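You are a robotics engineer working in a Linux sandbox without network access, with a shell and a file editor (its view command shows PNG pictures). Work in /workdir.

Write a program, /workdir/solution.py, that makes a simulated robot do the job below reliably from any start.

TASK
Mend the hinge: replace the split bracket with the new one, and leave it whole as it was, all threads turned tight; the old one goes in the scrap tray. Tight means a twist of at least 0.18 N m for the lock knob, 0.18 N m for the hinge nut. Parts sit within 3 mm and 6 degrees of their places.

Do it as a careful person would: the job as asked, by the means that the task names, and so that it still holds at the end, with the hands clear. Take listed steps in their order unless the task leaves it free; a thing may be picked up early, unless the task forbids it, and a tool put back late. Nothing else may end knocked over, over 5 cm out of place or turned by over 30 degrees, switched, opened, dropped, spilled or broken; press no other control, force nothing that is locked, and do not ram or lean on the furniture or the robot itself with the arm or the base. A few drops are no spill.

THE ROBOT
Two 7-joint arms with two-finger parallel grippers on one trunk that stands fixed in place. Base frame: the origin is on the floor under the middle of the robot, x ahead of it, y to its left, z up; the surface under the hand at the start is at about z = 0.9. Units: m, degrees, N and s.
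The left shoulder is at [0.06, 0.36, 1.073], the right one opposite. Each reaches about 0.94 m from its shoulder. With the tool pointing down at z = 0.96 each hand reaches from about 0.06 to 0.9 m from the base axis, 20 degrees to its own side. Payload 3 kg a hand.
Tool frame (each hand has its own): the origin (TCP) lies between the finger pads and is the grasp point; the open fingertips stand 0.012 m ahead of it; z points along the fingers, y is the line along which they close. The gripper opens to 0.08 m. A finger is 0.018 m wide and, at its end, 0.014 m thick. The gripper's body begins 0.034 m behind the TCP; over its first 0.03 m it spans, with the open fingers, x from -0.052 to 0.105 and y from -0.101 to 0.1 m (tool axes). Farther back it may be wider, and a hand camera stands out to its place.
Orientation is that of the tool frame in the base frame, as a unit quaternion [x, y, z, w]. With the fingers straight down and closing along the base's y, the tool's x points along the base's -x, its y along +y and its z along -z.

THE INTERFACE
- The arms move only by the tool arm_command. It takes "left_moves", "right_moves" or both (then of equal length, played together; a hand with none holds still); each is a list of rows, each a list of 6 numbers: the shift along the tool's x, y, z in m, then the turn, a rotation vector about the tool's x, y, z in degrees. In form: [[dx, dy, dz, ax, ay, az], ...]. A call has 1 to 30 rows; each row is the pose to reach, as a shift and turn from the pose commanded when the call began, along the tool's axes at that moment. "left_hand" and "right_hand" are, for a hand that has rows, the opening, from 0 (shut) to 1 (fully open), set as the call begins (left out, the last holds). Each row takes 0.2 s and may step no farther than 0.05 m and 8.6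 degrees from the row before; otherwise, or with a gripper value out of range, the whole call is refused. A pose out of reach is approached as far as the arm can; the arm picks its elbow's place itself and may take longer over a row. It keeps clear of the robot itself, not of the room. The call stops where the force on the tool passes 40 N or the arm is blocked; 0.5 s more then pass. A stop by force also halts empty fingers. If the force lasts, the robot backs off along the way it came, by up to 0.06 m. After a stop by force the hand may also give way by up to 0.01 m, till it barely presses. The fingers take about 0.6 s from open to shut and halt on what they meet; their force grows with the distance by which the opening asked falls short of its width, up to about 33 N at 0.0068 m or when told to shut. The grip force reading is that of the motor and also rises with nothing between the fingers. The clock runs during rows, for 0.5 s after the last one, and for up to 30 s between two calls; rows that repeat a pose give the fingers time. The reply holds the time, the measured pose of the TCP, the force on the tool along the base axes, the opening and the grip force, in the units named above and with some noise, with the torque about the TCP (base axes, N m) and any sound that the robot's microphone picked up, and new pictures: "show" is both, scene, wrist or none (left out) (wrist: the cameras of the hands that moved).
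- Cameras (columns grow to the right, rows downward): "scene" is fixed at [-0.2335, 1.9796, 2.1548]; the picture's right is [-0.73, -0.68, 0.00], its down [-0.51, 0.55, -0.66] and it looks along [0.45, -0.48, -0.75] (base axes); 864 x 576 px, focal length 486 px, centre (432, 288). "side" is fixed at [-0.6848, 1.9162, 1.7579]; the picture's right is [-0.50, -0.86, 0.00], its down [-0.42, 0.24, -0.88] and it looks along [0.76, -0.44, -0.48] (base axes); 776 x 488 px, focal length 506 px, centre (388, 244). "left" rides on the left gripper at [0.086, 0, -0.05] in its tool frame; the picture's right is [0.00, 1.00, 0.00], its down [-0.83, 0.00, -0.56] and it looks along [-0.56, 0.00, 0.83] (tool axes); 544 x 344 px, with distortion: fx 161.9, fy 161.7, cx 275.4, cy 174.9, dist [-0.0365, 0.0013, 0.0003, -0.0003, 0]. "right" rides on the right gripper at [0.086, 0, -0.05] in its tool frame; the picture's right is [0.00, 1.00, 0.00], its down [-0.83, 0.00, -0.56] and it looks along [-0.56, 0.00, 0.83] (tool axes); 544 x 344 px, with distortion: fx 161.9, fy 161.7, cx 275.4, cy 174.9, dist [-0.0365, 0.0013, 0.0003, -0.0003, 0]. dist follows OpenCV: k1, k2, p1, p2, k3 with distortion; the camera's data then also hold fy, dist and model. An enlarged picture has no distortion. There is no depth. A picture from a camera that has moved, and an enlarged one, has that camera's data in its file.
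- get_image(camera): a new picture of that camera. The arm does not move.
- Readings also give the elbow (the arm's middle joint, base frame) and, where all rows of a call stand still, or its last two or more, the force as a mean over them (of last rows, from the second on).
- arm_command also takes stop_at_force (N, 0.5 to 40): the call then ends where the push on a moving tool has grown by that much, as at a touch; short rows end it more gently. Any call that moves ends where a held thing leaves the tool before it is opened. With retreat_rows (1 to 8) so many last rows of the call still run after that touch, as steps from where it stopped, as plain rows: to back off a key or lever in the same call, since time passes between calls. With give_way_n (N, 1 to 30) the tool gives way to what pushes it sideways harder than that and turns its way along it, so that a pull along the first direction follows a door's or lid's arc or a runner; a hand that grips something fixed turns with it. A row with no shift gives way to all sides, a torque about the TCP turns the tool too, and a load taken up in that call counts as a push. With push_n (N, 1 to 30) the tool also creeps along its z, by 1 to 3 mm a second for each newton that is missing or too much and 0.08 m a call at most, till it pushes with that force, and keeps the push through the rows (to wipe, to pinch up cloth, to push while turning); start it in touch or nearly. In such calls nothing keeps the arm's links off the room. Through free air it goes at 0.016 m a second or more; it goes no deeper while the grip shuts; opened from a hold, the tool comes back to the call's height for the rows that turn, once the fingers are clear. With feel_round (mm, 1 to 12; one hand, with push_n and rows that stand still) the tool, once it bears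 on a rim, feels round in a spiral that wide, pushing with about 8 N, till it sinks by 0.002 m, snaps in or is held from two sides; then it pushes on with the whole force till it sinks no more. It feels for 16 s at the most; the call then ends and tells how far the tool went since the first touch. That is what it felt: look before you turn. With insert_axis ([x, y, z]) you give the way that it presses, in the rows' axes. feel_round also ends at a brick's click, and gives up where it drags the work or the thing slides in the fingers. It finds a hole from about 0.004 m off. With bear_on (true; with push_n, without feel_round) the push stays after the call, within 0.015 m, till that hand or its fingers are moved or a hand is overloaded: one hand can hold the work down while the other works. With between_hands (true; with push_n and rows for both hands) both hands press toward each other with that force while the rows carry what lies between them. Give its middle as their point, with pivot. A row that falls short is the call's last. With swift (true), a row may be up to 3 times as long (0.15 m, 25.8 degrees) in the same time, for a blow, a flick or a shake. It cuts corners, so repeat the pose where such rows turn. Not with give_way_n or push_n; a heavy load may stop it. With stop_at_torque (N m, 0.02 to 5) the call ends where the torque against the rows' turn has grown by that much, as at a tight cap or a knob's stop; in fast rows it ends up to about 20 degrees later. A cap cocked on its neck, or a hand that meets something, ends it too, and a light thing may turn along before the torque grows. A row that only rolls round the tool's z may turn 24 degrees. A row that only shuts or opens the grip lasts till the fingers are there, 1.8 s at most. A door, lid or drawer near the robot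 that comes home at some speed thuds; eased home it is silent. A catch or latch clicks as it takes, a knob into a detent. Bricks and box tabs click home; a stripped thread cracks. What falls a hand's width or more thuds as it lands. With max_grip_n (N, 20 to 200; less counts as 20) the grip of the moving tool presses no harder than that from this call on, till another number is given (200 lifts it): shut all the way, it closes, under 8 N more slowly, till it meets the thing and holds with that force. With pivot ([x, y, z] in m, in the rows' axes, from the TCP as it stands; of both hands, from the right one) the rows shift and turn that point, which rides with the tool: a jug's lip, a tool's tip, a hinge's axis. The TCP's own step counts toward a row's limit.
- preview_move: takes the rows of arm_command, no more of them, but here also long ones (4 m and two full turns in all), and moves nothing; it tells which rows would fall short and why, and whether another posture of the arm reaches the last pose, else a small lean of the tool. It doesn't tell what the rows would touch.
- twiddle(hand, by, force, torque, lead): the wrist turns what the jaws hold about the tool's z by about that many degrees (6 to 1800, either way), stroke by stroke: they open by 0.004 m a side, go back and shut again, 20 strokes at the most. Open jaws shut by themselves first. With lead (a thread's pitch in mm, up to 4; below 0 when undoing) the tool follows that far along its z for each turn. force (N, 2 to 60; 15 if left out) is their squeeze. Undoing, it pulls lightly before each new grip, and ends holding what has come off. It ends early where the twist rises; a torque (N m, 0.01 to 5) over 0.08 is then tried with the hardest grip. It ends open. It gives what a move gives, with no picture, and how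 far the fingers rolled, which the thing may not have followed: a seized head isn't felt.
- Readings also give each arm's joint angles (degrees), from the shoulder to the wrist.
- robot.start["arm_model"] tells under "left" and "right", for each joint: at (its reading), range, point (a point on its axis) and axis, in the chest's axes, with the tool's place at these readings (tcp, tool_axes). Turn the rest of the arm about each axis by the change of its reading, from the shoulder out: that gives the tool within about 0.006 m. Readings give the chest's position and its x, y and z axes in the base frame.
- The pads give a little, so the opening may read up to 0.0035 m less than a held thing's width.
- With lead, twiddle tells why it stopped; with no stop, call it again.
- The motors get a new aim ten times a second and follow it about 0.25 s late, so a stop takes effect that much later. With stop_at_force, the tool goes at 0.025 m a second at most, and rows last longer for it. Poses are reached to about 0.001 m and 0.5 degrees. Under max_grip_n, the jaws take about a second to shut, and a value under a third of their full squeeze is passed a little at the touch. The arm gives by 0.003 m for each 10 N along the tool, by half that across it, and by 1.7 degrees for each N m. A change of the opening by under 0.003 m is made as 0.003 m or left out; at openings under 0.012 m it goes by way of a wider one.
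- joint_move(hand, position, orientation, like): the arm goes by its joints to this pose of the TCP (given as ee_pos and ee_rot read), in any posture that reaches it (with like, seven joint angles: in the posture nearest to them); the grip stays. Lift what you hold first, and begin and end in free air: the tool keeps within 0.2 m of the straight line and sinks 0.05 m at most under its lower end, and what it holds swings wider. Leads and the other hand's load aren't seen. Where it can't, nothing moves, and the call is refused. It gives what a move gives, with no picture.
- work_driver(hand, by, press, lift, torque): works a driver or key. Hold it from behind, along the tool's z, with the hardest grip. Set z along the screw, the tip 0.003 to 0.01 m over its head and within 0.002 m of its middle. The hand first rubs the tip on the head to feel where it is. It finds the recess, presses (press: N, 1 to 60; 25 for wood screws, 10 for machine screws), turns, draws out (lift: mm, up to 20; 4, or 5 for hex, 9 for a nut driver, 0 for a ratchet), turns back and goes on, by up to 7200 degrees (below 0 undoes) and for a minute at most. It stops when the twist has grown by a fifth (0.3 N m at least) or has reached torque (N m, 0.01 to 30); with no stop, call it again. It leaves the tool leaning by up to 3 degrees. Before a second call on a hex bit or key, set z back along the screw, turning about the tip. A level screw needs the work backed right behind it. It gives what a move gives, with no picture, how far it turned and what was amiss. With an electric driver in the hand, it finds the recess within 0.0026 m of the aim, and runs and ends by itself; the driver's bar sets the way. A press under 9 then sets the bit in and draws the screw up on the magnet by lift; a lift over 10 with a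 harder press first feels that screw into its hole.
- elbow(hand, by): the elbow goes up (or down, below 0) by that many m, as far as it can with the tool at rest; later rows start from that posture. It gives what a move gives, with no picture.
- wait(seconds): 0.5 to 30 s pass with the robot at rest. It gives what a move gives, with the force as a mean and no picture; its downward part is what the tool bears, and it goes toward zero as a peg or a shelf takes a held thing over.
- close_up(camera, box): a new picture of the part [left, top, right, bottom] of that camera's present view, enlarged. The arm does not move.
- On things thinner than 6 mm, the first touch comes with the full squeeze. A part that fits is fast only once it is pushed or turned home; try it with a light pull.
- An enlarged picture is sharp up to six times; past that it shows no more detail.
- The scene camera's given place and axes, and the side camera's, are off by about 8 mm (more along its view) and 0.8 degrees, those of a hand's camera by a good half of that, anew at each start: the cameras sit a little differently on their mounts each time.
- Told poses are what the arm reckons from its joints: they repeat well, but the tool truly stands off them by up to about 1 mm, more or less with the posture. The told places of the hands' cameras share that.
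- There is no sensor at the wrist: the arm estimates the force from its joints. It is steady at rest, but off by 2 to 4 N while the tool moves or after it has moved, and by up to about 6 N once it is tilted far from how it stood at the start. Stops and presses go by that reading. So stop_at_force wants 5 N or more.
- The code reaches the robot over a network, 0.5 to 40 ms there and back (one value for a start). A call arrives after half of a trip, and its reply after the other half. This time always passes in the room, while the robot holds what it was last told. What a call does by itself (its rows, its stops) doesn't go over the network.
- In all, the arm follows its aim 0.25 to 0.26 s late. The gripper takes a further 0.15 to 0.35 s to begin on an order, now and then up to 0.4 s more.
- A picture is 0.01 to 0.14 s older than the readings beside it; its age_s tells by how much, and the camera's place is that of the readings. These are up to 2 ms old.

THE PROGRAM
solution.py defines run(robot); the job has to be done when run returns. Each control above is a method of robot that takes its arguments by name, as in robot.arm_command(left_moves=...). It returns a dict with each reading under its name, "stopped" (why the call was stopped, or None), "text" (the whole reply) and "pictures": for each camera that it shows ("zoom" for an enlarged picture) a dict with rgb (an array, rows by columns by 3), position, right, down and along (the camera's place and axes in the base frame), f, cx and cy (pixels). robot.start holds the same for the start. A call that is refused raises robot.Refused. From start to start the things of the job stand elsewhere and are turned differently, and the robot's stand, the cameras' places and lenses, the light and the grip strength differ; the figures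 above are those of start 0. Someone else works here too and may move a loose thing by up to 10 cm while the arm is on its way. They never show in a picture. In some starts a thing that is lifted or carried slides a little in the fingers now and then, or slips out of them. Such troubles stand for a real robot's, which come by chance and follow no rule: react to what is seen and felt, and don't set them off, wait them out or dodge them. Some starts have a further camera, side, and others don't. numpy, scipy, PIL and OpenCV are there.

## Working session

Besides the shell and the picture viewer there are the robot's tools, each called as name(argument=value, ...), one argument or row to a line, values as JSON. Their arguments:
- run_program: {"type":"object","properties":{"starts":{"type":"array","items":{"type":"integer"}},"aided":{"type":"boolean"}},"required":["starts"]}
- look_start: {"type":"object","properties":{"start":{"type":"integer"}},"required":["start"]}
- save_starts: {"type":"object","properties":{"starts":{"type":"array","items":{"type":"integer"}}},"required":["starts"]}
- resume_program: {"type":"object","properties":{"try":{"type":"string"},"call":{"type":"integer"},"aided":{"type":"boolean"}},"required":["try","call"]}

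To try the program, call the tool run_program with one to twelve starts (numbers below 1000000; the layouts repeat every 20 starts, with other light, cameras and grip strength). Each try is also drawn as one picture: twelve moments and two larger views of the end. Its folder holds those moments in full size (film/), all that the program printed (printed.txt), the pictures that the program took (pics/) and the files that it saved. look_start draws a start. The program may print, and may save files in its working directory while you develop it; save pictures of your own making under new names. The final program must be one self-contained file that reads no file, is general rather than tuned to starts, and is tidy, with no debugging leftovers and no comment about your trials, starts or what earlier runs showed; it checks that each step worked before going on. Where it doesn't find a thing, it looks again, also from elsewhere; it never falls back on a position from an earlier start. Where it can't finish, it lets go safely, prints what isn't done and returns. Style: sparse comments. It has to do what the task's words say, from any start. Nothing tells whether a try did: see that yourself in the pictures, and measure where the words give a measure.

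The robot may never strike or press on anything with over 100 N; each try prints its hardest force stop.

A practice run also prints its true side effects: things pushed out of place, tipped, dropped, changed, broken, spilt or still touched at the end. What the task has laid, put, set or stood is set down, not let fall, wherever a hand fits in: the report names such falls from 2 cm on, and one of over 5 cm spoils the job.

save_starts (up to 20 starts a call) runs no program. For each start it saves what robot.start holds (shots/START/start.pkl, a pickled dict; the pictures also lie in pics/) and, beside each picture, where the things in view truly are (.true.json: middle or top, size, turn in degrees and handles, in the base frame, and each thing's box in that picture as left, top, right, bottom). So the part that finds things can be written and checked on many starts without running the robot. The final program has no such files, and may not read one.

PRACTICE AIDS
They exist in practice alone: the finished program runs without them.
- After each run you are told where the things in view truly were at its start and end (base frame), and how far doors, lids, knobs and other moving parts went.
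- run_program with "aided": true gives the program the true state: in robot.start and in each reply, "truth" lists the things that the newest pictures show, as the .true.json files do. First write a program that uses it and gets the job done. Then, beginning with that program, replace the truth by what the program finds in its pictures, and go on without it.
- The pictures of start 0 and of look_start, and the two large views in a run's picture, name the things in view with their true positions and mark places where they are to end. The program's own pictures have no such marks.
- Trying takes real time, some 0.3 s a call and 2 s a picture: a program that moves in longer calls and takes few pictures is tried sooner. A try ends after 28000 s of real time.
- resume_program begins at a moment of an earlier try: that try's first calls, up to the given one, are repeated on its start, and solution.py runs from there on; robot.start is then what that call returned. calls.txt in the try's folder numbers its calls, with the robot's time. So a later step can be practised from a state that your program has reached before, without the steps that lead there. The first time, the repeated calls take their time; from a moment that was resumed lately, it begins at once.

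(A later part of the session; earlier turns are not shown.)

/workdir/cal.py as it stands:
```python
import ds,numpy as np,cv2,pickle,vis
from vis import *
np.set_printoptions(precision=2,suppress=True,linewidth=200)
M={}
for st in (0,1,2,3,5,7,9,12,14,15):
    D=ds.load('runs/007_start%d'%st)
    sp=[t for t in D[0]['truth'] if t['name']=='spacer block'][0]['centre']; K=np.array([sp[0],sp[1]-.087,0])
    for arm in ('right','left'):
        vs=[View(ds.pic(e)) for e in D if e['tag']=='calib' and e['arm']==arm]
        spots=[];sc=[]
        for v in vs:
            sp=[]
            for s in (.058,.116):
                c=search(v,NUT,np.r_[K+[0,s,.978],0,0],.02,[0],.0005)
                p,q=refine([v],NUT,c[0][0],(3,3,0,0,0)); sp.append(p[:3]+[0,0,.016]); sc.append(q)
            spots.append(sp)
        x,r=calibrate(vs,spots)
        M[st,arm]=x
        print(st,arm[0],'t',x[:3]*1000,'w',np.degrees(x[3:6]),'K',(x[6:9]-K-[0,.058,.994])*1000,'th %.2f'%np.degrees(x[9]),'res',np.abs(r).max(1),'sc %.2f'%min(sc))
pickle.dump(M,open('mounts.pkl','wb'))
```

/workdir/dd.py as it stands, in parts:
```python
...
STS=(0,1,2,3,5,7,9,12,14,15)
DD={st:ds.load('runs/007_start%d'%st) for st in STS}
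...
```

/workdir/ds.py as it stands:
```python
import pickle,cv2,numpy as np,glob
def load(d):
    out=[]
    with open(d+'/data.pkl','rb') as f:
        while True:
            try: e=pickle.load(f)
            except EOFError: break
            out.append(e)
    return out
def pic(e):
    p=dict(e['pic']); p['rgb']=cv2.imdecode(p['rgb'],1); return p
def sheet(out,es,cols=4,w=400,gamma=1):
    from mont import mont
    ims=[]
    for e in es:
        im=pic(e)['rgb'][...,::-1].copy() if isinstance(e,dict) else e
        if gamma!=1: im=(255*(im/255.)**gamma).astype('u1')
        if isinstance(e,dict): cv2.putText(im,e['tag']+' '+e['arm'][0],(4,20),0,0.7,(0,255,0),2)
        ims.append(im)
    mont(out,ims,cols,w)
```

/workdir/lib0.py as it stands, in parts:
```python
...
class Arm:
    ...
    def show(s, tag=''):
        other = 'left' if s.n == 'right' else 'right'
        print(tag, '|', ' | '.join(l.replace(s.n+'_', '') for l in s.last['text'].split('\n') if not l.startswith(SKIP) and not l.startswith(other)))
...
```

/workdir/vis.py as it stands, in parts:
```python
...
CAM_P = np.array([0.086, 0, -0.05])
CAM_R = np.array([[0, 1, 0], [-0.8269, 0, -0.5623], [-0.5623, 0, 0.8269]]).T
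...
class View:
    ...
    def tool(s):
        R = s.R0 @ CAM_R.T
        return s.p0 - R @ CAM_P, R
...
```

```bash
cd /workdir && python3 - <<'E'
from dd import *
np.set_printoptions(precision=2,suppress=True,linewidth=200)
for st in STS:
  s=''
  for arm in ('left','right'):
    A=[]
    for e in DD[st]:
        if e['arm']!=arm: continue
        p=e['pic']; R0=Rot.from_matrix(np.array([p['right'],p['down'],p['along']]).T).as_matrix()
        A.append(np.r_[(np.array(p['position'])-R0@CAM_R.T@CAM_P-e['p'])*1000, Rot.from_matrix(R0@(e['R']@CAM_R).T).as_rotvec(degrees=True)])
    A=np.array(A); s+='  %s %s %s'%(arm[0],np.median(A,0),A.std(0)[:3])
  print(st,s)
for s in range(0,20,2):
    d=pickle.load(open(f'shots/{s}/start.pkl','rb')); print(s,[ (View(d['pictures'][a]).tool()[0]-d[a+'_ee_pos'])*1000 for a in ('left','right')])
for e in DD[9]:
    if e['arm']=='right' and e['tag'][:3] in ('cal','pre'):
        p=e['pic']; R0=Rot.from_matrix(np.array([p['right'],p['down'],p['along']]).T).as_matrix()
        print(e['tag'],e['p'],(np.array(p['position'])-R0@CAM_R.T@CAM_P-e['p'])*1000)
E
```

```text
0   l [ 0.17  0.21  0.33  0.03 -0.01  0.03] [0.19 0.25 0.17]  r [-0.09  0.44  0.79 -0.   -0.03  0.07] [0.22 0.22 0.17]
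1   l [ 0.38  0.5   0.19  0.07 -0.03  0.09] [0.2  0.2  0.16]  r [-0.03  0.61  0.88  0.06 -0.04  0.07] [0.17 0.22 0.17]
2   l [ 0.24 -0.28  0.26  0.03 -0.01  0.  ] [0.2  0.21 0.17]  r [ 0.49 -0.23  0.78  0.03 -0.04 -0.01] [0.23 0.23 0.13]
3   l [ 0.24 -0.26  0.29  0.1  -0.09 -0.  ] [0.2  0.22 0.16]  r [ 0.53 -0.4   0.86  0.07 -0.1  -0.01] [0.17 0.19 0.15]
5   l [-0.26 -0.15  0.32 -0.    0.05  0.04] [0.24 0.21 0.14]  r [-0.31 -0.69  0.75 -0.02  0.05  0.04] [0.2  0.22 0.15]
7   l [ 0.13 -0.44  0.25  0.04 -0.05  0.02] [0.19 0.19 0.14]  r [ 0.62 -0.47  0.79  0.06 -0.02  0.03] [0.18 0.17 0.2 ]
9   l [-0.16  0.57  0.27 -0.05  0.06  0.03] [0.21 0.21 0.18]  r [-0.67 -0.03  0.45 -0.04  0.07  0.03] [0.35 0.44 0.22]
12   l [-0.07  0.41  0.33 -0.02  0.01  0.06] [0.2  0.2  0.15]  r [-0.53  0.1   0.69 -0.04  0.01  0.02] [0.16 0.21 0.13]
14   l [ 0.57  0.12  0.22  0.12 -0.03 -0.07] [0.27 0.22 0.19]  r [ 0.61  0.49  0.98  0.1  -0.04 -0.07] [0.24 0.18 0.18]
15   l [ 0.25  0.52  0.31  0.02 -0.08  0.12] [0.26 0.21 0.18]  r [-0.34  0.56  0.82 -0.02 -0.08  0.12] [0.19 0.22 0.16]
0 [array([0.2 , 0.32, 0.31]), array([-0.06,  0.53,  0.68])]
2 [array([ 0.18, -0.62,  0.38]), array([ 0.29, -0.25,  0.7 ])]
4 [array([ 0.22, -0.19,  0.24]), array([0.41, 0.33, 0.92])]
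6 [array([-0.75, -0.5 ,  0.13]), array([-0.31, -0.54,  0.58])]
8 [array([0.39, 0.23, 0.09]), array([0.59, 0.51, 0.8 ])]
10 [array([ 0.24, -0.21,  0.33]), array([0.57, 0.13, 0.56])]
12 [array([-0.43,  0.77,  0.36]), array([-0.43,  0.38,  0.75])]
14 [array([ 0.35, -0.02,  0.43]), array([0.43, 0.52, 0.98])]
16 [array([-0.6 , -0.14,  0.1 ]), array([-0.42, -0.26,  0.59])]
18 [array([ 0.25, -0.48,  0.23]), array([ 0.6 , -0.12,  0.91])]
calib [0.5  0.12 1.08] [-0.86  0.52  0.4 ]
calib [0.54 0.12 1.12] [-1.47  0.38  0.28]
calib [0.43 0.12 1.09] [-1.22  0.6   0.25]
calib [0.46 0.15 1.07] [-0.66 -0.19  0.55]
calib [0.42 0.12 1.07] [0.01 0.2  0.72]
calib [0.37 0.12 1.1 ] [0.1  0.19 0.44]
pre knob [0.45 0.06 1.03] [-1.    1.09  0.69]
pre handle [ 0.46 -0.02  1.  ] [-0.56 -0.23  0.49]
pre ring [0.46 0.06 0.98] [-0.6  -0.31  0.62]
pre old [0.45 0.13 0.97] [-0.77 -0.36  0.53]
pre ring [ 0.37 -0.1   0.93] [-1.31  0.36  0.33]
pre handle [ 0.31 -0.08  0.95] [-0.68 -0.28  0.15]
pre knob [ 0.37 -0.02  0.95] [-1.24  0.63  0.35]
```

```bash
cd /workdir && sed -e "s/vs=\[View(ds.pic(e)) for/vs=[View(repose(e)) for/" -e "s/mounts.pkl/mounts_r.pkl/" -e "s/^M={}/M={}\ndef repose(e):\n    p=ds.pic(e); R=e['R']@CAM_R; p.update(position=e['p']+e['R']@CAM_P,right=R[:,0],down=R[:,1],along=R[:,2]); return p/" cal.py > cal2.py && python3 cal2.py | cut -c1-130; grep -n "def \|class " /workdir/lib0.py | head -0; grep -rn "close_up" runs/002_start0/printed.txt | head -3
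```

```text
0 r t [-0.71  1.9   5.95] w [-0.01  0.26  0.23] K [-0.02  0.39  0.16] th 89.89 res [0.21 0.16 0.14 0.2  0.15 0.12] sc 0.86
0 l t [-3.63 -3.32  2.69] w [ 0.37 -0.11  0.9 ] K [0.17 0.38 0.7 ] th 90.14 res [0.16 0.13 0.1  0.17 0.18 0.09] sc 0.80
1 r t [ 1.22 -0.27  0.3 ] w [ 0.01 -0.15  0.08] K [ 0.51 -0.1  -0.14] th 89.93 res [0.18 0.1  0.19 0.23 0.06 0.14] sc 0.86
1 l t [-0.64  0.25  2.23] w [ 0.4  -0.07 -0.05] K [ 0.05 -0.5   0.12] th 89.93 res [0.17 0.08 0.14 0.23 0.22 0.06] sc 0.88
2 r t [-0.68 -2.61  9.28] w [-0.43 -0.19 -0.04] K [ 0.36 -0.26 -0.92] th 89.82 res [0.38 0.25 0.27 0.35 0.17 0.1 ] sc 0.79
2 l t [-1.53 -2.66  2.14] w [ 0.32 -0.18 -0.07] K [0.09 0.22 0.05] th 89.82 res [0.23 0.09 0.24 0.14 0.09 0.18] sc 0.87
3 r t [ 5.42 -3.   -0.47] w [-0.2  -0.26  0.03] K [ 0.38  0.04 -0.58] th 90.19 res [0.16 0.06 0.14 0.2  0.19 0.1 ] sc 0.80
3 l t [ 1.61 -0.55  2.83] w [ 0.03  0.35 -0.13] K [ 0.13 -0.04 -0.42] th 89.82 res [0.18 0.12 0.09 0.2  0.28 0.11] sc 0.90
5 r t [0.71 2.52 1.81] w [-0.4   0.16 -0.24] K [-0.12  0.01  0.37] th 90.04 res [0.39 0.04 0.1  0.34 0.14 0.07] sc 0.88
5 l t [ 3.02  1.54 -0.83] w [ 0.05 -0.13  0.53] K [-1.23 -0.31  0.41] th 89.56 res [0.39 0.21 0.22 0.11 0.13 0.13] sc 0.88
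7 r t [-1.42  0.78 -6.82] w [ 0.16  0.14 -0.42] K [ 0.25 -0.5   0.43] th 90.24 res [0.29 0.08 0.31 0.21 0.15 0.09] sc 0.88
7 l t [ 1.53 -5.18  2.51] w [ 0.22 -0.19  0.03] K [-0.24 -0.61 -0.22] th 89.90 res [0.27 0.12 0.42 0.04 0.3  0.3 ] sc 0.85
9 r t [ 1.8   5.95 -0.38] w [ 0.33  0.33 -0.13] K [0.01 0.28 0.4 ] th 89.93 res [0.21 0.17 0.08 0.18 0.11 0.2 ] sc 0.88
9 l t [-5.09  1.56  0.09] w [ 0.51  0.1  -0.23] K [-0.08 -0.03  0.1 ] th 90.01 res [0.09 0.07 0.05 0.47 0.13 0.08] sc 0.88
12 r t [ 1.92 -4.13  0.88] w [0.19 0.16 0.01] K [-0.14 -0.07  0.23] th 89.78 res [0.28 0.28 0.08 0.14 0.08 0.09] sc 0.88
12 l t [-4.07 -3.92  4.08] w [ 0.41 -0.06  0.47] K [-0.23 -0.66 -0.32] th 89.73 res [0.11 0.16 0.13 0.29 0.15 0.16] sc 0.84
14 r t [-2.81 -0.27 -1.57] w [ 0.38 -0.15 -0.48] K [-0.46 -0.51  0.01] th 90.03 res [0.12 0.06 0.05 0.26 0.07 0.16] sc 0.87
14 l t [-2.24 -2.22 -5.41] w [ 0.41 -0.07  0.23] K [-0.21 -0.31 -0.37] th 89.95 res [0.08 0.11 0.11 0.14 0.19 0.16] sc 0.87
15 r t [0.66 2.71 2.22] w [ 0.03 -0.5   0.39] K [ 0.33 -0.81 -0.75] th 89.62 res [0.33 0.2  0.26 0.55 0.15 0.25] sc 0.86
15 l t [-1.04 -3.45 -6.26] w [ 0.19 -0.16  0.6 ] K [-0.42 -0.5   1.14] th 89.87 res [0.16 0.26 0.19 0.11 0.17 0.11] sc 0.89
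```

```bash
mkdir -p /workdir/src && cd /workdir/src && cat > a_vision.py <<'E'
"""Mends the hinge: strips it to its studs, scraps the split bracket and builds it up again on the new one.

A pose is [x, y, z, yaw, pitch, roll] in m and degrees, of a part's underside or of a tool that points down.
The hinge's frame stands on the bench under the knob's stud, with x toward the two nuts.
"""
from dataclasses import dataclass
from functools import reduce
from itertools import chain, islice, permutations, product

import cv2
import numpy as np
from scipy.optimize import least_squares
from scipy.spatial.transform import Rotation

BENCH = 0.9
DOWN = np.diag([-1.0, 1.0, -1.0])
CAMERA_PLACE = np.array([0.086, 0, -0.05])
CAMERA_AXES = np.array([[0, 1, 0], [-0.8269, 0, -0.5623], [-0.5623, 0, 0.8269]]).T


class Mishap(Exception):
    """A step went wrong and can be tried again."""


class Unfinished(Exception):
    """The job can't go on."""


# Poses

def at(x=0.0, y=0.0, z=0.0, yaw=0.0, pitch=0.0, roll=0.0):
    return np.array([x, y, z, yaw, pitch, roll], float)


def axes(pose):
    return Rotation.from_euler('ZYX', pose[3:], degrees=True).as_matrix()


def posed(position, matrix):
    return np.r_[position, Rotation.from_matrix(matrix).as_euler('ZYX', degrees=True)]


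def placed(pose, points):
    return pose[:3] + points @ axes(pose).T


def then(*poses):
    return reduce(lambda a, b: posed(placed(a, b[:3]), axes(a) @ axes(b)), poses)


def inverse(pose):
    return posed(-pose[:3] @ axes(pose), axes(pose).T)


def level(pose, z=None):
    return at(pose[0], pose[1], pose[2] if z is None else z, pose[3])


def apart(a, b):
    return np.linalg.norm(a[:2] - b[:2])


def wrap(angle):
    return (angle + 180) % 360 - 180


# Shapes, drawn in mm

def circle(r, x=0.0, first=0, last=360):
    t = np.radians(np.linspace(first, last, 73))
    return np.c_[x + r * np.cos(t), r * np.sin(t)]


def hull(*lines):
    points = cv2.convexHull(np.vstack(lines).astype('f4'))[:, 0]
    return np.vstack([points, points[:1]])


def slab(x0, x1, half, r):
    return hull(*[circle(r) + [x, y] for x in (x0 + r, x1 - r) for y in (r - half, half - r)])


def star(r, depth):
    t = np.linspace(0, 2 * np.pi, 121)
    return (r - depth * np.cos(5 * t))[:, None] * np.c_[np.cos(t), np.sin(t)]


def edge(line, z, bevel=0.0, weight=1.0, side=1):
    """Rows of point, tangent, weight, side and bevel along the top (side 1) or foot of an anticlockwise wall."""
    line = np.array(line, float)
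    run = np.r_[0, np.cumsum(np.linalg.norm(np.diff(line, axis=0), axis=1))]
    count = int(run[-1])
    steps = (np.arange(count) + 0.5) * run[-1] / count
    before, points, after = (np.c_[np.interp(steps + d, run, line[:, 0]), np.interp(steps + d, run, line[:, 1])]
                             for d in (-0.4, 0, 0.4))
    tangents = (after - before) / np.linalg.norm(after - before, axis=1, keepdims=True)
    return np.c_[points / 1000, np.full(count, z / 1000), tangents,
                 np.tile([0, weight, side, bevel / 1000], (count, 1))]


def walls(line, foot, top, bevel):
    return [edge(line, top, bevel), edge(line, foot, bevel, side=-1)]


def holes(z, bevel, *places):
    return [edge(circle(r, x)[::-1], z, bevel, weight=3) for x, r in places]


@dataclass(eq=False)
class Shape:
    edges: list
    repeat: float  # the turn after which it looks the same, 0 if round
    grips: dict = None  # places along x to grip it, best first, and its width there
    rise: float = 0.0  # of the TCP over its underside
    push: float = 15.0
    lead: float = 0.0
    tint: callable = None

    def __post_init__(self):
        self.edges = np.vstack(self.edges)
        low, high = self.edges[:, :3].min(0), self.edges[:, :3].max(0)
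        self.length, self.width = (high - low)[:2]
        self.height = high[2]
        self.middle = at((low[0] + high[0]) / 2)

    def corners(self, pose, margin=0.0):
        x, y = self.length / 2 + margin, self.width / 2 + margin
        return placed(then(pose, self.middle), np.array(list(product((-x, x), (-y, y), (0, self.height)))))


BRACKET_LINE = np.vstack([circle(23.8, 0, 46, 314), [[18, -18.7], [177.2, -14], [177.2, 14], [18, 18.7]]])
BRACKET_GRIPS = {0.07: 0.0347, 0.09: 0.0335, 0.05: 0.036, 0.11: 0.0323}
HEAD_LINE = np.vstack([[[-41, -11.2]], circle(22.5, 0, -108, 108), [[-41, 11.2]]])

NUT = Shape([*walls(circle(12.8), 6, 16, 0), *holes(16, 0, (0, 3.3))], 0, {0: 0.0247}, 0.018, push=7, lead=0.001,
            tint=lambda r, g, b: (g > 1.35 * b) & (g > 0.55 * r) & (r > g))
KNOB = Shape(walls(star(19.8, 2.3), 9.6, 23, 2), 72, {0: 0.0408}, 0.023, push=7, lead=0.00125,
             tint=lambda r, g, b: (g > 1.5 * b) & (g > 0.68 * r))
CHEEK = Shape([*walls(hull(circle(23), circle(15, 116)), 0, 8, 0.4), *holes(8, 0.4, (0, 4.2), (58, 3.2), (116, 3.2))],
              360, {0.048: 0.039, 0.075: 0.0355, 0.03: 0.0415}, 0.013,
              tint=lambda r, g, b: (r > 1.45 * g) & (g < 1.35 * b + 5))
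SPACER = Shape([*walls(slab(-43, 43, 13, 5), 0, 22, 1), *holes(22, 1, (-29, 3.5), (29, 3.5))],
               180, {0: 0.0248, 0.018: 0.0248, -0.018: 0.0248}, 0.018, tint=lambda r, g, b: b > 1.35 * r)
HANDLE = Shape([*walls(HEAD_LINE, 3, 17, 0.6), *holes(17, 0.6, (0, 4.5)), edge(slab(-170, -40, 11, 3), 20, 3),
                edge([[-40, 11], [-170, 11], [-170, -11], [-40, -11]], 0, 3, side=-1)],
               360, {-0.068: 0.0218, -0.09: 0.0218, -0.053: 0.0218}, 0.014, push=8)
RING = Shape([*walls(circle(21.8), 0, 8, 0.5), *holes(8, 0.5, (0, 4.5))], 0, {0: 0.0427}, 0.013, push=8)
SPLIT_BRACKET = Shape([*walls(BRACKET_LINE, 0, 28, 0.7), *holes(28, 0.7, (0, 4.5), (58, 3.5), (116, 3.5))],
                      360, BRACKET_GRIPS, 0.0335)
BRACKET = Shape([*walls(BRACKET_LINE, 0, 28, 0.7), *holes(28, 0.7, (0, 4.5), (58, 3.7), (116, 3.7)),
                 *[edge([[x, -14], [x, 14]], 28, weight=2) for x in (136.8, 160)]], 360, BRACKET_GRIPS, 0.0335)
TRAY = Shape([edge(slab(-123.5, 123.5, 48.5, 8), 30)], 180)


# Seeing

def sample(image, pixels):
    pixels = pixels.astype('f4')
    return cv2.remap(image, pixels[..., 0], pixels[..., 1], cv2.INTER_LINEAR)


def edge_field(image, sigma):
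    """Edge strength from 0 to 1, as a vector at twice the gradient's angle."""
    smooth = cv2.GaussianBlur(image, (0, 0), sigma)
    gx, gy = cv2.Sobel(smooth, -1, 1, 0) / 8, cv2.Sobel(smooth, -1, 0, 1) / 8
    xx, yy, xy = (gx * gx).sum(2), (gy * gy).sum(2), (gx * gy).sum(2)
    grain = (1 + 0.012 * smooth.mean(2)) * 1.3 / sigma
    return np.dstack([xx - yy, 2 * xy]) / (cv2.GaussianBlur(xx + yy, (0, 0), 2 * sigma) + grain ** 2)[..., None]


class View:
    """A hand camera's picture, with the tool's pose and the error of the camera's mount."""

    def __init__(self, picture, tool, mount):
        self.picture, self.tool = picture, tool
        self.rgb = picture['rgb'].astype('f4')
        self.field = edge_field(self.rgb, 1.2)
        self.remount(mount)

    def remount(self, mount):
        hand = axes(self.tool) @ DOWN
        self.eye = self.tool[:3] + hand @ (CAMERA_PLACE + CAMERA_AXES @ mount[:3])
        self.axes = hand @ CAMERA_AXES @ Rotation.from_rotvec(mount[3:]).as_matrix()

    def project(self, points):
        lens, ray = self.picture, (points - self.eye) @ self.axes
        depth = np.maximum(ray[..., 2], 1e-3)
        x, y = ray[..., 0] / depth, ray[..., 1] / depth
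        if 'dist' in lens:
            k1, k2, p1, p2, _ = lens['dist']
            r = np.minimum(x * x + y * y, 9)
            gain = 1 + k1 * r + k2 * r * r
            x, y = x * gain + 2 * p1 * x * y + p2 * (r + 2 * x * x), y * gain + p1 * (r + 2 * y * y) + 2 * p2 * x * y
        return np.stack([lens['f'] * x + lens['cx'], lens.get('fy', lens['f']) * y + lens['cy']], -1)

    def shows(self, pixels):
        return (pixels > 1).all(-1) & (pixels < np.subtract(self.rgb.shape[1::-1], 2)).all(-1)

    def plane_field(self, points, res, tint):
        """The edge field on a plane's grid of points, weakened away from the tint."""
        pixels = self.project(points)
        scale = res * self.picture['f'] / np.linalg.norm(points.mean((0, 1)) - self.eye)
        image = sample(cv2.GaussianBlur(self.rgb, (0, 0), 0.4 * scale) if scale > 1.3 else self.rgb, pixels)
        weight = cv2.erode(self.shows(pixels).astype('f4'), np.ones((5, 5)))
        if tint:
            tinted = tint(*np.moveaxis(cv2.blur(image, (3, 3)), 2, 0))
            weight *= 0.4 + 0.6 * cv2.dilate(tinted.astype('f4'), np.ones((7, 7)))
        return cv2.GaussianBlur(edge_field(image, 1.0) * weight[..., None], (0, 0), 0.8)

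    def contours(self, shape, pose):
        """Where on their bevels the shape's edges show from here, and how much each counts."""
        points, (weight, side, bevel) = shape.edges[:, :3], shape.edges[:, 6:].T
        sight = (self.eye - pose[:3]) @ axes(pose) - points
        sight /= np.linalg.norm(sight, axis=1, keepdims=True)
        outward = np.cross(shape.edges[:, 3:6], [0, 0, 1])
        facing = (sight * outward).sum(1)
        crease = (side > 0) & (facing > 0.1)
        inset = np.where(crease, 0.5, side * facing + sight[:, 2] < 0)
        points = points - outward * (bevel * inset)[:, None] - np.outer(side * bevel * (1 - inset), [0, 0, 1])
        return points, weight * np.where(side < 0, facing > 0.1, np.where(crease & (bevel > 0), 0.25, 1))

    def probe(self, shape, pose, offsets):
        """The picture's edge strength at these pixel offsets across each of the shape's contour points."""
        points, weight = self.contours(shape, pose)
        pixels = self.project(placed(pose, points))
        along = self.project(placed(pose, points + 1e-4 * shape.edges[:, 3:6])) - pixels
        normal = np.c_[along[:, 1], -along[:, 0]] / np.maximum(np.linalg.norm(along, axis=1, keepdims=True), 1e-9)
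        field = sample(self.field, pixels[:, None] + offsets[:, None] * normal[:, None])
        nx, ny = normal[:, :1], normal[:, 1:]
        strength = field[..., 0] * (nx * nx - ny * ny) + field[..., 1] * 2 * nx * ny
        return points, pixels, normal, np.maximum(strength, 0), weight * self.shows(pixels)

    def match(self, shape, pose):
        """How well the lengthwise and the crosswise edges show."""
        *_, strength, weight = self.probe(shape, pose, np.arange(-1, 1.1, 0.5))
        share = shape.edges[:, 3:5] ** 2
        hits = np.minimum(strength.max(1), 1) * weight
        return hits @ share / np.maximum(weight @ share, 0.3 * shape.edges[:, 6] @ share)

    def tinted(self, shape, pose):
        """How much of the top face has the shape's colour."""
        if not shape.tint:
            return 1.0
        rim = shape.edges[(shape.edges[:, 6:8] == 1).all(1)]
        pixels = self.project(placed(pose, rim[:, :3] - 0.003 * np.cross(rim[:, 3:6], [0, 0, 1])))
        colours = sample(cv2.blur(self.rgb, (3, 3)), pixels[None])[0]
        return shape.tint(*colours.T).sum() / max(self.shows(pixels).sum(), 1)


def search(views, shape, poses, reach, turn, res, keep=1):
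    """Scored matches of the top face in the plane of each pose, within reach and turn of it; best first."""
    top = shape.edges[shape.edges[:, 7] > 0]
    middle = shape.middle + at(z=np.median(top[:, 2]))
    step = np.degrees(5 * res / shape.length)
    count = round(min(turn, shape.repeat / 2) / step)
    turns = np.arange(-count, count + 1) * step
    cells = [np.rint(placed(at(yaw=a), top[:, :3] - middle[:3])[:, :2] / res).astype(int) for a in turns]
    half, span = np.abs(cells).max((0, 1)) + 2, int(reach / res)
    templates = np.zeros((len(turns), 2 * half[1] + 1, 2 * half[0] + 1, 2), 'f4')
    for template, a, cell in zip(templates, turns, cells):
        tx, ty, _ = placed(at(yaw=a), top[:, 3:6]).T
        np.add.at(template, tuple((cell + half).T[::-1]),
                  np.c_[ty * ty - tx * tx, -2 * tx * ty] * top[:, 6:7] / top[:, 6].sum())
    x, y = np.meshgrid(*[np.arange(-n - span, n + span + 1) * res for n in half])
    found = []
    for pose in poses:
        plane = then(pose, middle)
        points = placed(plane, np.dstack([x, y, 0 * x]))
        field = np.mean([view.plane_field(points, res, shape.tint) for view in views], 0)
        best, best_turn = np.full((2, 2 * span + 1, 2 * span + 1), -9, 'f4')
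        for a, template in zip(turns, templates):
            scores = cv2.matchTemplate(field, template, cv2.TM_CCORR)
            best_turn[scores > best] = a
            best = np.maximum(best, scores)
        for _ in range(keep):
            i, j = divmod(int(best.argmax()), len(best))
            found.append((best[i, j], then(plane, at((j - span) * res, (i - span) * res, 0, best_turn[i, j]), -middle)))
            cv2.circle(best, (j, i), max(4, span // 8), -9, -1)
    return sorted(found, key=lambda item: -item[0])


def refine(views, shape, pose, slack):
    """Draws the shape onto the pictures' edges; slack is how far it may be off, in mm and degrees of its own axes."""
    slack = np.array(slack) * [1, 1, 1, shape.repeat > 0, 1, 1]
    steps = np.diag([0.001, 0.001, 0.001, 1, 1, 1])[slack > 0]
    prior = np.diag(1.0 / slack[slack > 0] ** 2)
    start, shift = then(pose, shape.middle), np.zeros(len(steps))
    for width in (3, 2.5, 2, 1.5, 1.2, 1, 1, 1):
        offsets = np.arange(-2.5 * width, 2.5 * width + 0.01, 0.5)
        nearby = [then(start, shift @ steps + 0.1 * step, -shape.middle) for step in steps]
        stiffness, pull = prior.copy(), -prior @ shift
        for view in views:
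            points, pixels, normal, strength, weight = view.probe(shape, pose, offsets)
            votes = strength ** 2 * np.exp(-0.5 * (offsets / width) ** 2)
            mass = votes.sum(1)
            weight = 0.2 * weight * mass / (mass + 2)
            slopes = np.array([((view.project(placed(p, points)) - pixels) * normal).sum(1) * 10 for p in nearby])
            stiffness += slopes * weight @ slopes.T
            pull += slopes @ (weight * 1.4 * (votes @ offsets) / (mass + 1e-6))
        shift += np.linalg.solve(stiffness, pull)
        pose = then(start, shift @ steps, -shape.middle)
    return np.mean([view.match(shape, pose) for view in views], 0).min(), pose


def fit_flat(view, shape, pose, reach, turn=4):
    """The shape's score and pose, where its height and lean are known."""
    found = search([view], shape, [pose], reach, turn, 0.0005, keep=2)
    return max((refine([view], shape, p, (3, 3, 0, 3, 0, 0)) for _, p in found), key=lambda item: item[0])


def fit_free(views, shape, poses, reach, turn, res, roll=0):
    """Scored poses near the given ones, best first; a lean is believed only where it clearly fits better."""
    fits = []
    for _, pose in search(views, shape, poses, reach, turn, res)[:4]:
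        upright = refine(views, shape, pose, (3, 3, 3, 3, 0, 0))
        leaning = refine(views, shape, pose, (3, 3, 3, 3, 5, roll))
        fits.append(leaning if leaning[0] > upright[0] + 0.04 else upright)
    return sorted(fits, key=lambda item: -item[0])


def sweep(view, shape, z, reach, keep=6):
    """Scored guesses at a shape that lies level at height z anywhere under the hand."""
    pose = at(*view.tool[:2], z) - shape.middle
    return search([view], shape, [pose], reach, 180, 0.001 if shape.length < 0.1 else 0.0016, keep)


def solve_mount(views, tops):
    """The camera mount's error, the hinge's pose and the misfit, from where each view puts the two nuts' tops."""
    pixels = [view.project(points) for view, points in zip(views, tops)]
    near, far = np.mean(tops, 0)
    height = near[2]

    def misses(x):
        points = placed(at(*x[6:]), np.array([[0, 0, 0], [STUDS[2] - STUDS[1], 0, 0]]))
        rows = []
        for view, seen in zip(views, pixels):
            view.remount(x[:6])
            depth = (points - view.eye) @ view.axes[:, 2:]
            rows.append((view.project(points) - seen) * depth / view.picture['f'] / 0.0003)
        return np.r_[np.ravel(rows), x[:3] / 0.005, x[3:6] / 0.008, (x[8] - height) / 0.001]

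    guess = np.r_[np.zeros(6), near, bearing(near, far)]
    x = least_squares(misses, guess, loss='soft_l1', x_scale=[0.001] * 9 + [0.05]).x
    return x[:6], then(at(*x[6:]), at(-STUDS[1], 0, BENCH - height)), np.abs(misses(x)[:-7]).max() * 0.0003


def bearing(a, b):
    return np.degrees(np.arctan2(b[1] - a[1], b[0] - a[0]))


STUDS = 0, 0.058, 0.116
E
cd /workdir && cat > ev2.py <<'E'
import sys,collections,time,pickle
sys.path.insert(0,'src')
import ds
from a_vision import *
np.set_printoptions(precision=2,suppress=True,linewidth=200)
STS=(0,1,2,3,5,7,9,12,14,15)
DD={st:ds.load('runs/007_start%d'%st) for st in STS}
SH=dict(nutA=NUT,nutB=NUT,knob=KNOB,cheek=CHEEK,spacer=SPACER,handle=HANDLE,ring=RING,old=SPLIT_BRACKET,new=BRACKET)
PT=dict(nutB=('hinge nut',0,.016),nutA=('hinge nut',0,.016),knob=('lock knob',-.0015,.023),cheek=('hinge cheek',.054,.008),spacer=('spacer block',0,.022),handle=('handle arm',-.0735,.02),ring=('friction ring',0,.008),old=('split bracket',.077,.028),new=('bracket',.077,.028))
def truth(e,k):
    c=[t for t in e['truth'] if t['name']==PT[k][0]]
    if not c: return None
    t=min(c,key=lambda t: apart(np.array(t['centre']),e['p'])); a=np.radians(t['yaw'])
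    return np.r_[np.array(t['centre'])+[PT[k][1]*np.cos(a),PT[k][1]*np.sin(a),-PT[k][2]/2],wrap(t['yaw']+180),0,0]
def mk(e,m): return View(ds.pic(e),posed(e['p'],e['R']@DOWN),m)
M={}
def view(st,e): return mk(e,M[st,e['arm']][0])
try: M=pickle.load(open('mounts2.pkl','rb'))
except Exception:
  for st in STS:
    sp=[t for t in DD[st][0]['truth'] if t['name']=='spacer block'][0]['centre']; K=at(sp[0],sp[1]-.087,.9,90)
    for arm in ('right','left'):
        vs=[mk(e,np.zeros(6)) for e in DD[st] if e['tag']=='calib' and e['arm']==arm]
        f=[[fit_flat(v,NUT,then(K,at(s,0,.078)),.02) for s in STUDS[1:]] for v in vs]
        M[st,arm]=m,h,r=solve_mount(vs,np.array([[p[:3]+[0,0,.016] for _,p in x] for x in f]))
        print(st,arm[0],m[:3]*1000,np.degrees(m[3:]),(h-K)[:4]*[1e3,1e3,1e3,1],'%.2f'%(r*1000),'%.2f'%min(s for x in f for s,_ in x))
  pickle.dump(M,open('mounts2.pkl','wb'))
if __name__=='__main__':
  R=collections.defaultdict(list); rng=np.random.default_rng(0); t0=time.time()
  for st in STS:
    for i,e in enumerate(DD[st]):
        w=e['tag'].split()
        if len(w)!=2 or w[0] not in ('look','pre','after') or w[1] not in SH: continue
        k=w[1]; t=truth(e,k)
        if t is None or apart(t,e['p'])>.12: continue
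        v=view(st,e); S=SH[k]
        s,p=fit_flat(v,S,t+at(*rng.uniform(-.005,.005,2),0,rng.uniform(-1,1)),.012,36 if k=='knob' else 4)
        bad=max(fit_flat(v,S,then(t,at(d)),.012)[0] for d in (-.05,-.025,.025,.05))
        R[k[:3],w[0]].append((*((p-t)[:2]*1000),s,bad,v.tinted(S,p),st,i))
  for k in sorted(R):
    a=np.array(R[k]); print(k,len(a),'mean',a[:,:2].mean(0),'sd',a[:,:2].std(0),'max',np.abs(a[:,:2]).max(0),'score',np.percentile(a[:,2],[0,10,50]),'bad',np.percentile(a[:,3],[50,100]),'tint %.2f'%a[:,4].min(),a[a[:,2].argmin(),5:].astype(int))
  print(time.time()-t0)
E
python3 ev2.py
```

```text
0 r [-0.71  1.9   5.95] [-0.01  0.26  0.23] [-0.12  0.39  0.16 -0.11] 0.21 0.83
0 l [-3.63 -3.31  2.67] [ 0.37 -0.11  0.9 ] [0.31 0.38 0.71 0.14] 0.17 0.78
1 r [ 1.23 -0.28  0.3 ] [ 0.01 -0.15  0.08] [ 0.44 -0.1  -0.14 -0.07] 0.22 0.82
1 l [-0.64  0.25  2.22] [ 0.39 -0.07 -0.05] [-0.01 -0.5   0.12 -0.07] 0.23 0.83
2 r [-0.69 -2.63  9.28] [-0.43 -0.19 -0.04] [ 0.18 -0.25 -0.91 -0.17] 0.37 0.78
2 l [-1.52 -2.65  2.13] [ 0.32 -0.18 -0.08] [-0.09  0.22  0.05 -0.17] 0.24 0.81
3 r [ 5.42 -3.   -0.48] [-0.2  -0.26  0.03] [ 0.57  0.04 -0.58  0.19] 0.20 0.80
3 l [ 1.61 -0.54  2.82] [ 0.03  0.35 -0.13] [-0.05 -0.04 -0.41 -0.18] 0.28 0.87
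5 r [0.71 2.52 1.81] [-0.41  0.15 -0.24] [-0.09  0.02  0.37  0.04] 0.39 0.82
5 l [ 3.02  1.55 -0.85] [ 0.05 -0.13  0.53] [-1.67 -0.3   0.42 -0.44] 0.39 0.85
7 r [-1.42  0.78 -6.83] [ 0.16  0.14 -0.42] [ 0.5  -0.5   0.43  0.24] 0.31 0.83
7 l [ 1.53 -5.17  2.5 ] [ 0.22 -0.19  0.03] [-0.35 -0.61 -0.21 -0.1 ] 0.42 0.82
9 r [ 1.8   5.95 -0.38] [ 0.33  0.33 -0.13] [-0.06  0.28  0.41 -0.07] 0.21 0.86
9 l [-5.09  1.56  0.09] [ 0.51  0.1  -0.23] [-0.07 -0.02  0.1   0.01] 0.47 0.83
12 r [ 1.92 -4.13  0.88] [0.18 0.16 0.01] [-0.37 -0.07  0.23 -0.22] 0.28 0.84
12 l [-4.08 -3.92  4.07] [ 0.41 -0.06  0.47] [-0.51 -0.65 -0.32 -0.27] 0.29 0.78
14 r [-2.81 -0.27 -1.57] [ 0.38 -0.15 -0.48] [-0.43 -0.51  0.01  0.03] 0.26 0.82
14 l [-2.23 -2.21 -5.43] [ 0.41 -0.08  0.23] [-0.26 -0.31 -0.36 -0.05] 0.20 0.83
15 r [0.66 2.7  2.21] [ 0.03 -0.5   0.39] [-0.06 -0.8  -0.75 -0.38] 0.55 0.80
15 l [-1.04 -3.46 -6.26] [ 0.19 -0.16  0.6 ] [-0.55 -0.5   1.14 -0.13] 0.26 0.84
('che', 'after') 11 mean [-0.26  0.1 ] sd [0.59 0.59] max [1.48 1.1 ] score [0.85 0.91 0.99] bad [0.44 0.65] tint 1.00 [ 15 100]
('che', 'look') 11 mean [-0.23 -0.19] sd [0.59 0.38] max [1.78 0.65] score [0.89 0.91 0.94] bad [0.39 1.  ] tint 1.00 [ 1 31]
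('che', 'pre') 11 mean [-0.11 -0.34] sd [0.58 0.4 ] max [1.69 1.04] score [0.86 0.87 0.89] bad [0.41 0.56] tint 1.00 [ 2 32]
('han', 'after') 10 mean [ 0.31 -1.11] sd [0.57 2.1 ] max [1.3  4.63] score [0.53 0.65 0.9 ] bad [0.52 0.75] tint 1.00 [15 94]
('han', 'look') 11 mean [ 0.77 -0.27] sd [0.79 1.79] max [2.63 5.02] score [0.54 0.65 0.69] bad [0.71 0.98] tint 1.00 [15 45]
('han', 'pre') 11 mean [ 0.36 -0.67] sd [0.66 1.96] max [1.82 6.26] score [0.57 0.58 0.63] bad [0.31 0.78] tint 1.00 [15 46]
('kno', 'after') 11 mean [ 0.53 -0.45] sd [0.84 0.77] max [1.5  2.51] score [0.87 0.87 0.9 ] bad [0.25 0.35] tint 0.96 [ 2 28]
('kno', 'look') 11 mean [-0.03 -0.12] sd [0.92 0.9 ] max [1.87 2.59] score [0.82 0.82 0.95] bad [0.32 0.48] tint 1.00 [ 2 24]
('kno', 'pre') 11 mean [-0.12 -0.07] sd [0.67 0.78] max [1.38 2.15] score [0.57 0.77 0.88] bad [0.27 0.39] tint 0.93 [15 25]
('new', 'after') 5 mean [-0.36 -0.21] sd [0.43 0.38] max [0.77 0.85] score [0.69 0.69 0.74] bad [0.38 0.5 ] tint 1.00 [12 76]
('new', 'look') 8 mean [0.01 0.07] sd [0.46 0.41] max [0.94 0.78] score [0.74 0.75 0.88] bad [0.43 0.55] tint 1.00 [15 71]
('new', 'pre') 8 mean [ 0.03 -0.18] sd [0.5  0.43] max [0.97 0.8 ] score [0.76 0.8  0.86] bad [0.5  0.56] tint 1.00 [14 72]
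('nut', 'after') 22 mean [ 0.36 -0.06] sd [0.68 0.54] max [1.81 1.  ] score [0.83 0.89 0.95] bad [0.3  0.39] tint 0.19 [15 23]
('nut', 'look') 24 mean [-0.14  0.07] sd [0.49 0.42] max [1.39 1.12] score [0.81 0.9  0.93] bad [0.53 0.97] tint 1.00 [ 0 19]
('nut', 'pre') 24 mean [-0.34  0.15] sd [0.7 0.5] max [1.46 1.57] score [0.84 0.87 0.92] bad [0.31 0.38] tint 0.20 [ 0 15]
('old', 'after') 8 mean [ 0.35 -0.29] sd [0.77 0.63] max [1.33 1.35] score [0.52 0.62 0.71] bad [0.47 0.55] tint 1.00 [ 3 68]
('old', 'look') 8 mean [ 0.48 -0.92] sd [0.32 0.92] max [0.83 3.18] score [0.69 0.7  0.75] bad [0.49 0.58] tint 1.00 [ 5 63]
('old', 'pre') 8 mean [ 0.18 -0.29] sd [0.4 0.5] max [1.02 1.56] score [0.61 0.62 0.67] bad [0.37 0.43] tint 1.00 [ 9 64]
('rin', 'after') 10 mean [-0.1  -0.21] sd [0.84 1.06] max [2.41 2.74] score [0.55 0.8  0.92] bad [0.21 0.3 ] tint 1.00 [15 88]
('rin', 'look') 13 mean [-0.03 -0.48] sd [0.73 1.13] max [2.31 3.55] score [0.74 0.76 0.86] bad [0.4  0.47] tint 1.00 [12 53]
('rin', 'pre') 13 mean [-1.29 -0.54] sd [4.55 1.18] max [16.76  2.82] score [0.24 0.62 0.78] bad [0.25 0.34] tint 1.00 [ 1 84]
('spa', 'after') 13 mean [-0.49 -0.01] sd [0.68 0.59] max [1.74 1.41] score [0.73 0.78 0.94] bad [0.46 0.53] tint 0.97 [15 82]
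('spa', 'look') 14 mean [-0.54 -0.43] sd [0.63 0.56] max [1.84 1.71] score [0.77 0.79 0.86] bad [0.51 0.67] tint 0.97 [ 7 39]
('spa', 'pre') 14 mean [-0.43 -0.21] sd [0.58 0.51] max [1.36 1.26] score [0.62 0.7  0.77] bad [0.48 0.58] tint 0.97 [15 40]
81.33776497840881
```

```bash
cd /workdir && cat > ev3.py <<'E'
from ev2 import *
G={k:(list(S.grips)[0] if k!='handle' else -.075,S.rise) for k,S in SH.items()}
R=collections.defaultdict(list); B=collections.defaultdict(list); rng=np.random.default_rng(0); t0=time.time()
for st in STS:
    for i,e in enumerate(DD[st]):
        w=e['tag'].split()
        if len(w)!=2 or w[1] not in SH: continue
        k=w[1]; S=SH[k]; t=truth(e,k)
        if t is None or apart(t,e['p'])>.1: continue
        if w[0] in ('look','pre') and k[:3]!='nut' and st!=15:
            v=view(st,e)
            for d in (-.07,-.045,-.025,.025,.045,.07):
                s,p=fit_flat(v,S,then(t,at(d)),.012 if w[0]=='look' else .005)
                if apart(p,t)>.006: B[k[:3],w[0]].append(s)
        if w[0] not in ('lift','over') or e['w']<.01: continue
        v=view(st,e); yaw=v.tool[3]
        turn=0 if not S.repeat else 180*(round(wrap(t[3]-yaw)/(180 if k!='knob' else 36))%2)
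        grip=then(v.tool,at(yaw=turn)); back=at(-G[k][0],0,-G[k][1])
        P=[then(grip,at(z=dz),back) for dz in np.arange(-.006,.0041,.002)]
        s,p=fit_free([v],S,P,.01,3,.0005)[0]
        R[k[:3]].append((*(axes(v.tool).T@(p-t)[:3]*1000),p[4],s,st,i))
for k in R:
    a=np.array(R[k]); b=a[a[:,5]!=15]; print(k,len(a),'mean',b[:,:4].mean(0),'sd',b[:,:4].std(0),'max',np.abs(b[:,:4]).max(0),'score',np.percentile(a[:,4],[0,10,50]))
for k in sorted(B): print(k,np.percentile(B[k],[50,90,100]))
print(time.time()-t0)
E
python3 ev3.py
```

```text
nut 46 mean [ 0.26  0.11  0.19 -0.19] sd [0.71 0.44 0.47 0.55] max [1.73 1.33 1.16 1.96] score [0.68 0.8  0.86]
kno 22 mean [ 0.68  0.05 -0.11 -0.56] sd [0.65 0.29 0.62 1.27] max [1.96 0.61 1.5  3.73] score [0.68 0.74 0.82]
che 22 mean [-0.16 -0.06  0.1  -0.04] sd [0.36 0.78 0.61 0.19] max [1.16 2.27 1.71 0.49] score [0.84 0.86 0.91]
spa 28 mean [ 0.23 -0.2   0.18 -0.07] sd [0.47 0.57 0.34 0.22] max [1.17 2.35 0.74 0.57] score [0.8  0.81 0.85]
han 20 mean [ 1.19 -0.05 -0.3  -0.07] sd [1.1  0.61 0.64 0.25] max [2.77 1.62 2.12 0.49] score [0.75 0.78 0.83]
rin 22 mean [ 0.02  0.09  0.04 -0.24] sd [0.5  0.58 0.48 0.37] max [1.18 1.11 1.35 0.91] score [0.8  0.8  0.83]
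old 16 mean [-0.21 -0.26 -0.24 -0.01] sd [0.54 0.61 0.59 0.17] max [1.32 1.54 1.48 0.41] score [0.59 0.7  0.76]
new 14 mean [ 0.02 -0.25 -0.07  0.08] sd [0.39 0.89 0.9  0.53] max [0.58 1.65 2.59 1.2 ] score [0.69 0.72 0.76]
('che', 'look') [0.31 0.4  0.45]
('che', 'pre') [0.3  0.39 0.46]
('han', 'look') [0.25 0.41 0.44]
('han', 'pre') [0.23 0.35 0.45]
('kno', 'look') [0.27 0.38 0.43]
('kno', 'pre') [0.17 0.28 0.33]
('new', 'look') [0.36 0.44 0.55]
('new', 'pre') [0.34 0.5  0.54]
('old', 'look') [0.24 0.48 0.52]
('old', 'pre') [0.27 0.37 0.51]
('rin', 'look') [0.25 0.41 0.48]
('rin', 'pre') [0.08 0.28 0.36]
('spa', 'look') [0.4  0.56 0.68]
('spa', 'pre') [0.3  0.44 0.69]
86.00611138343811
```

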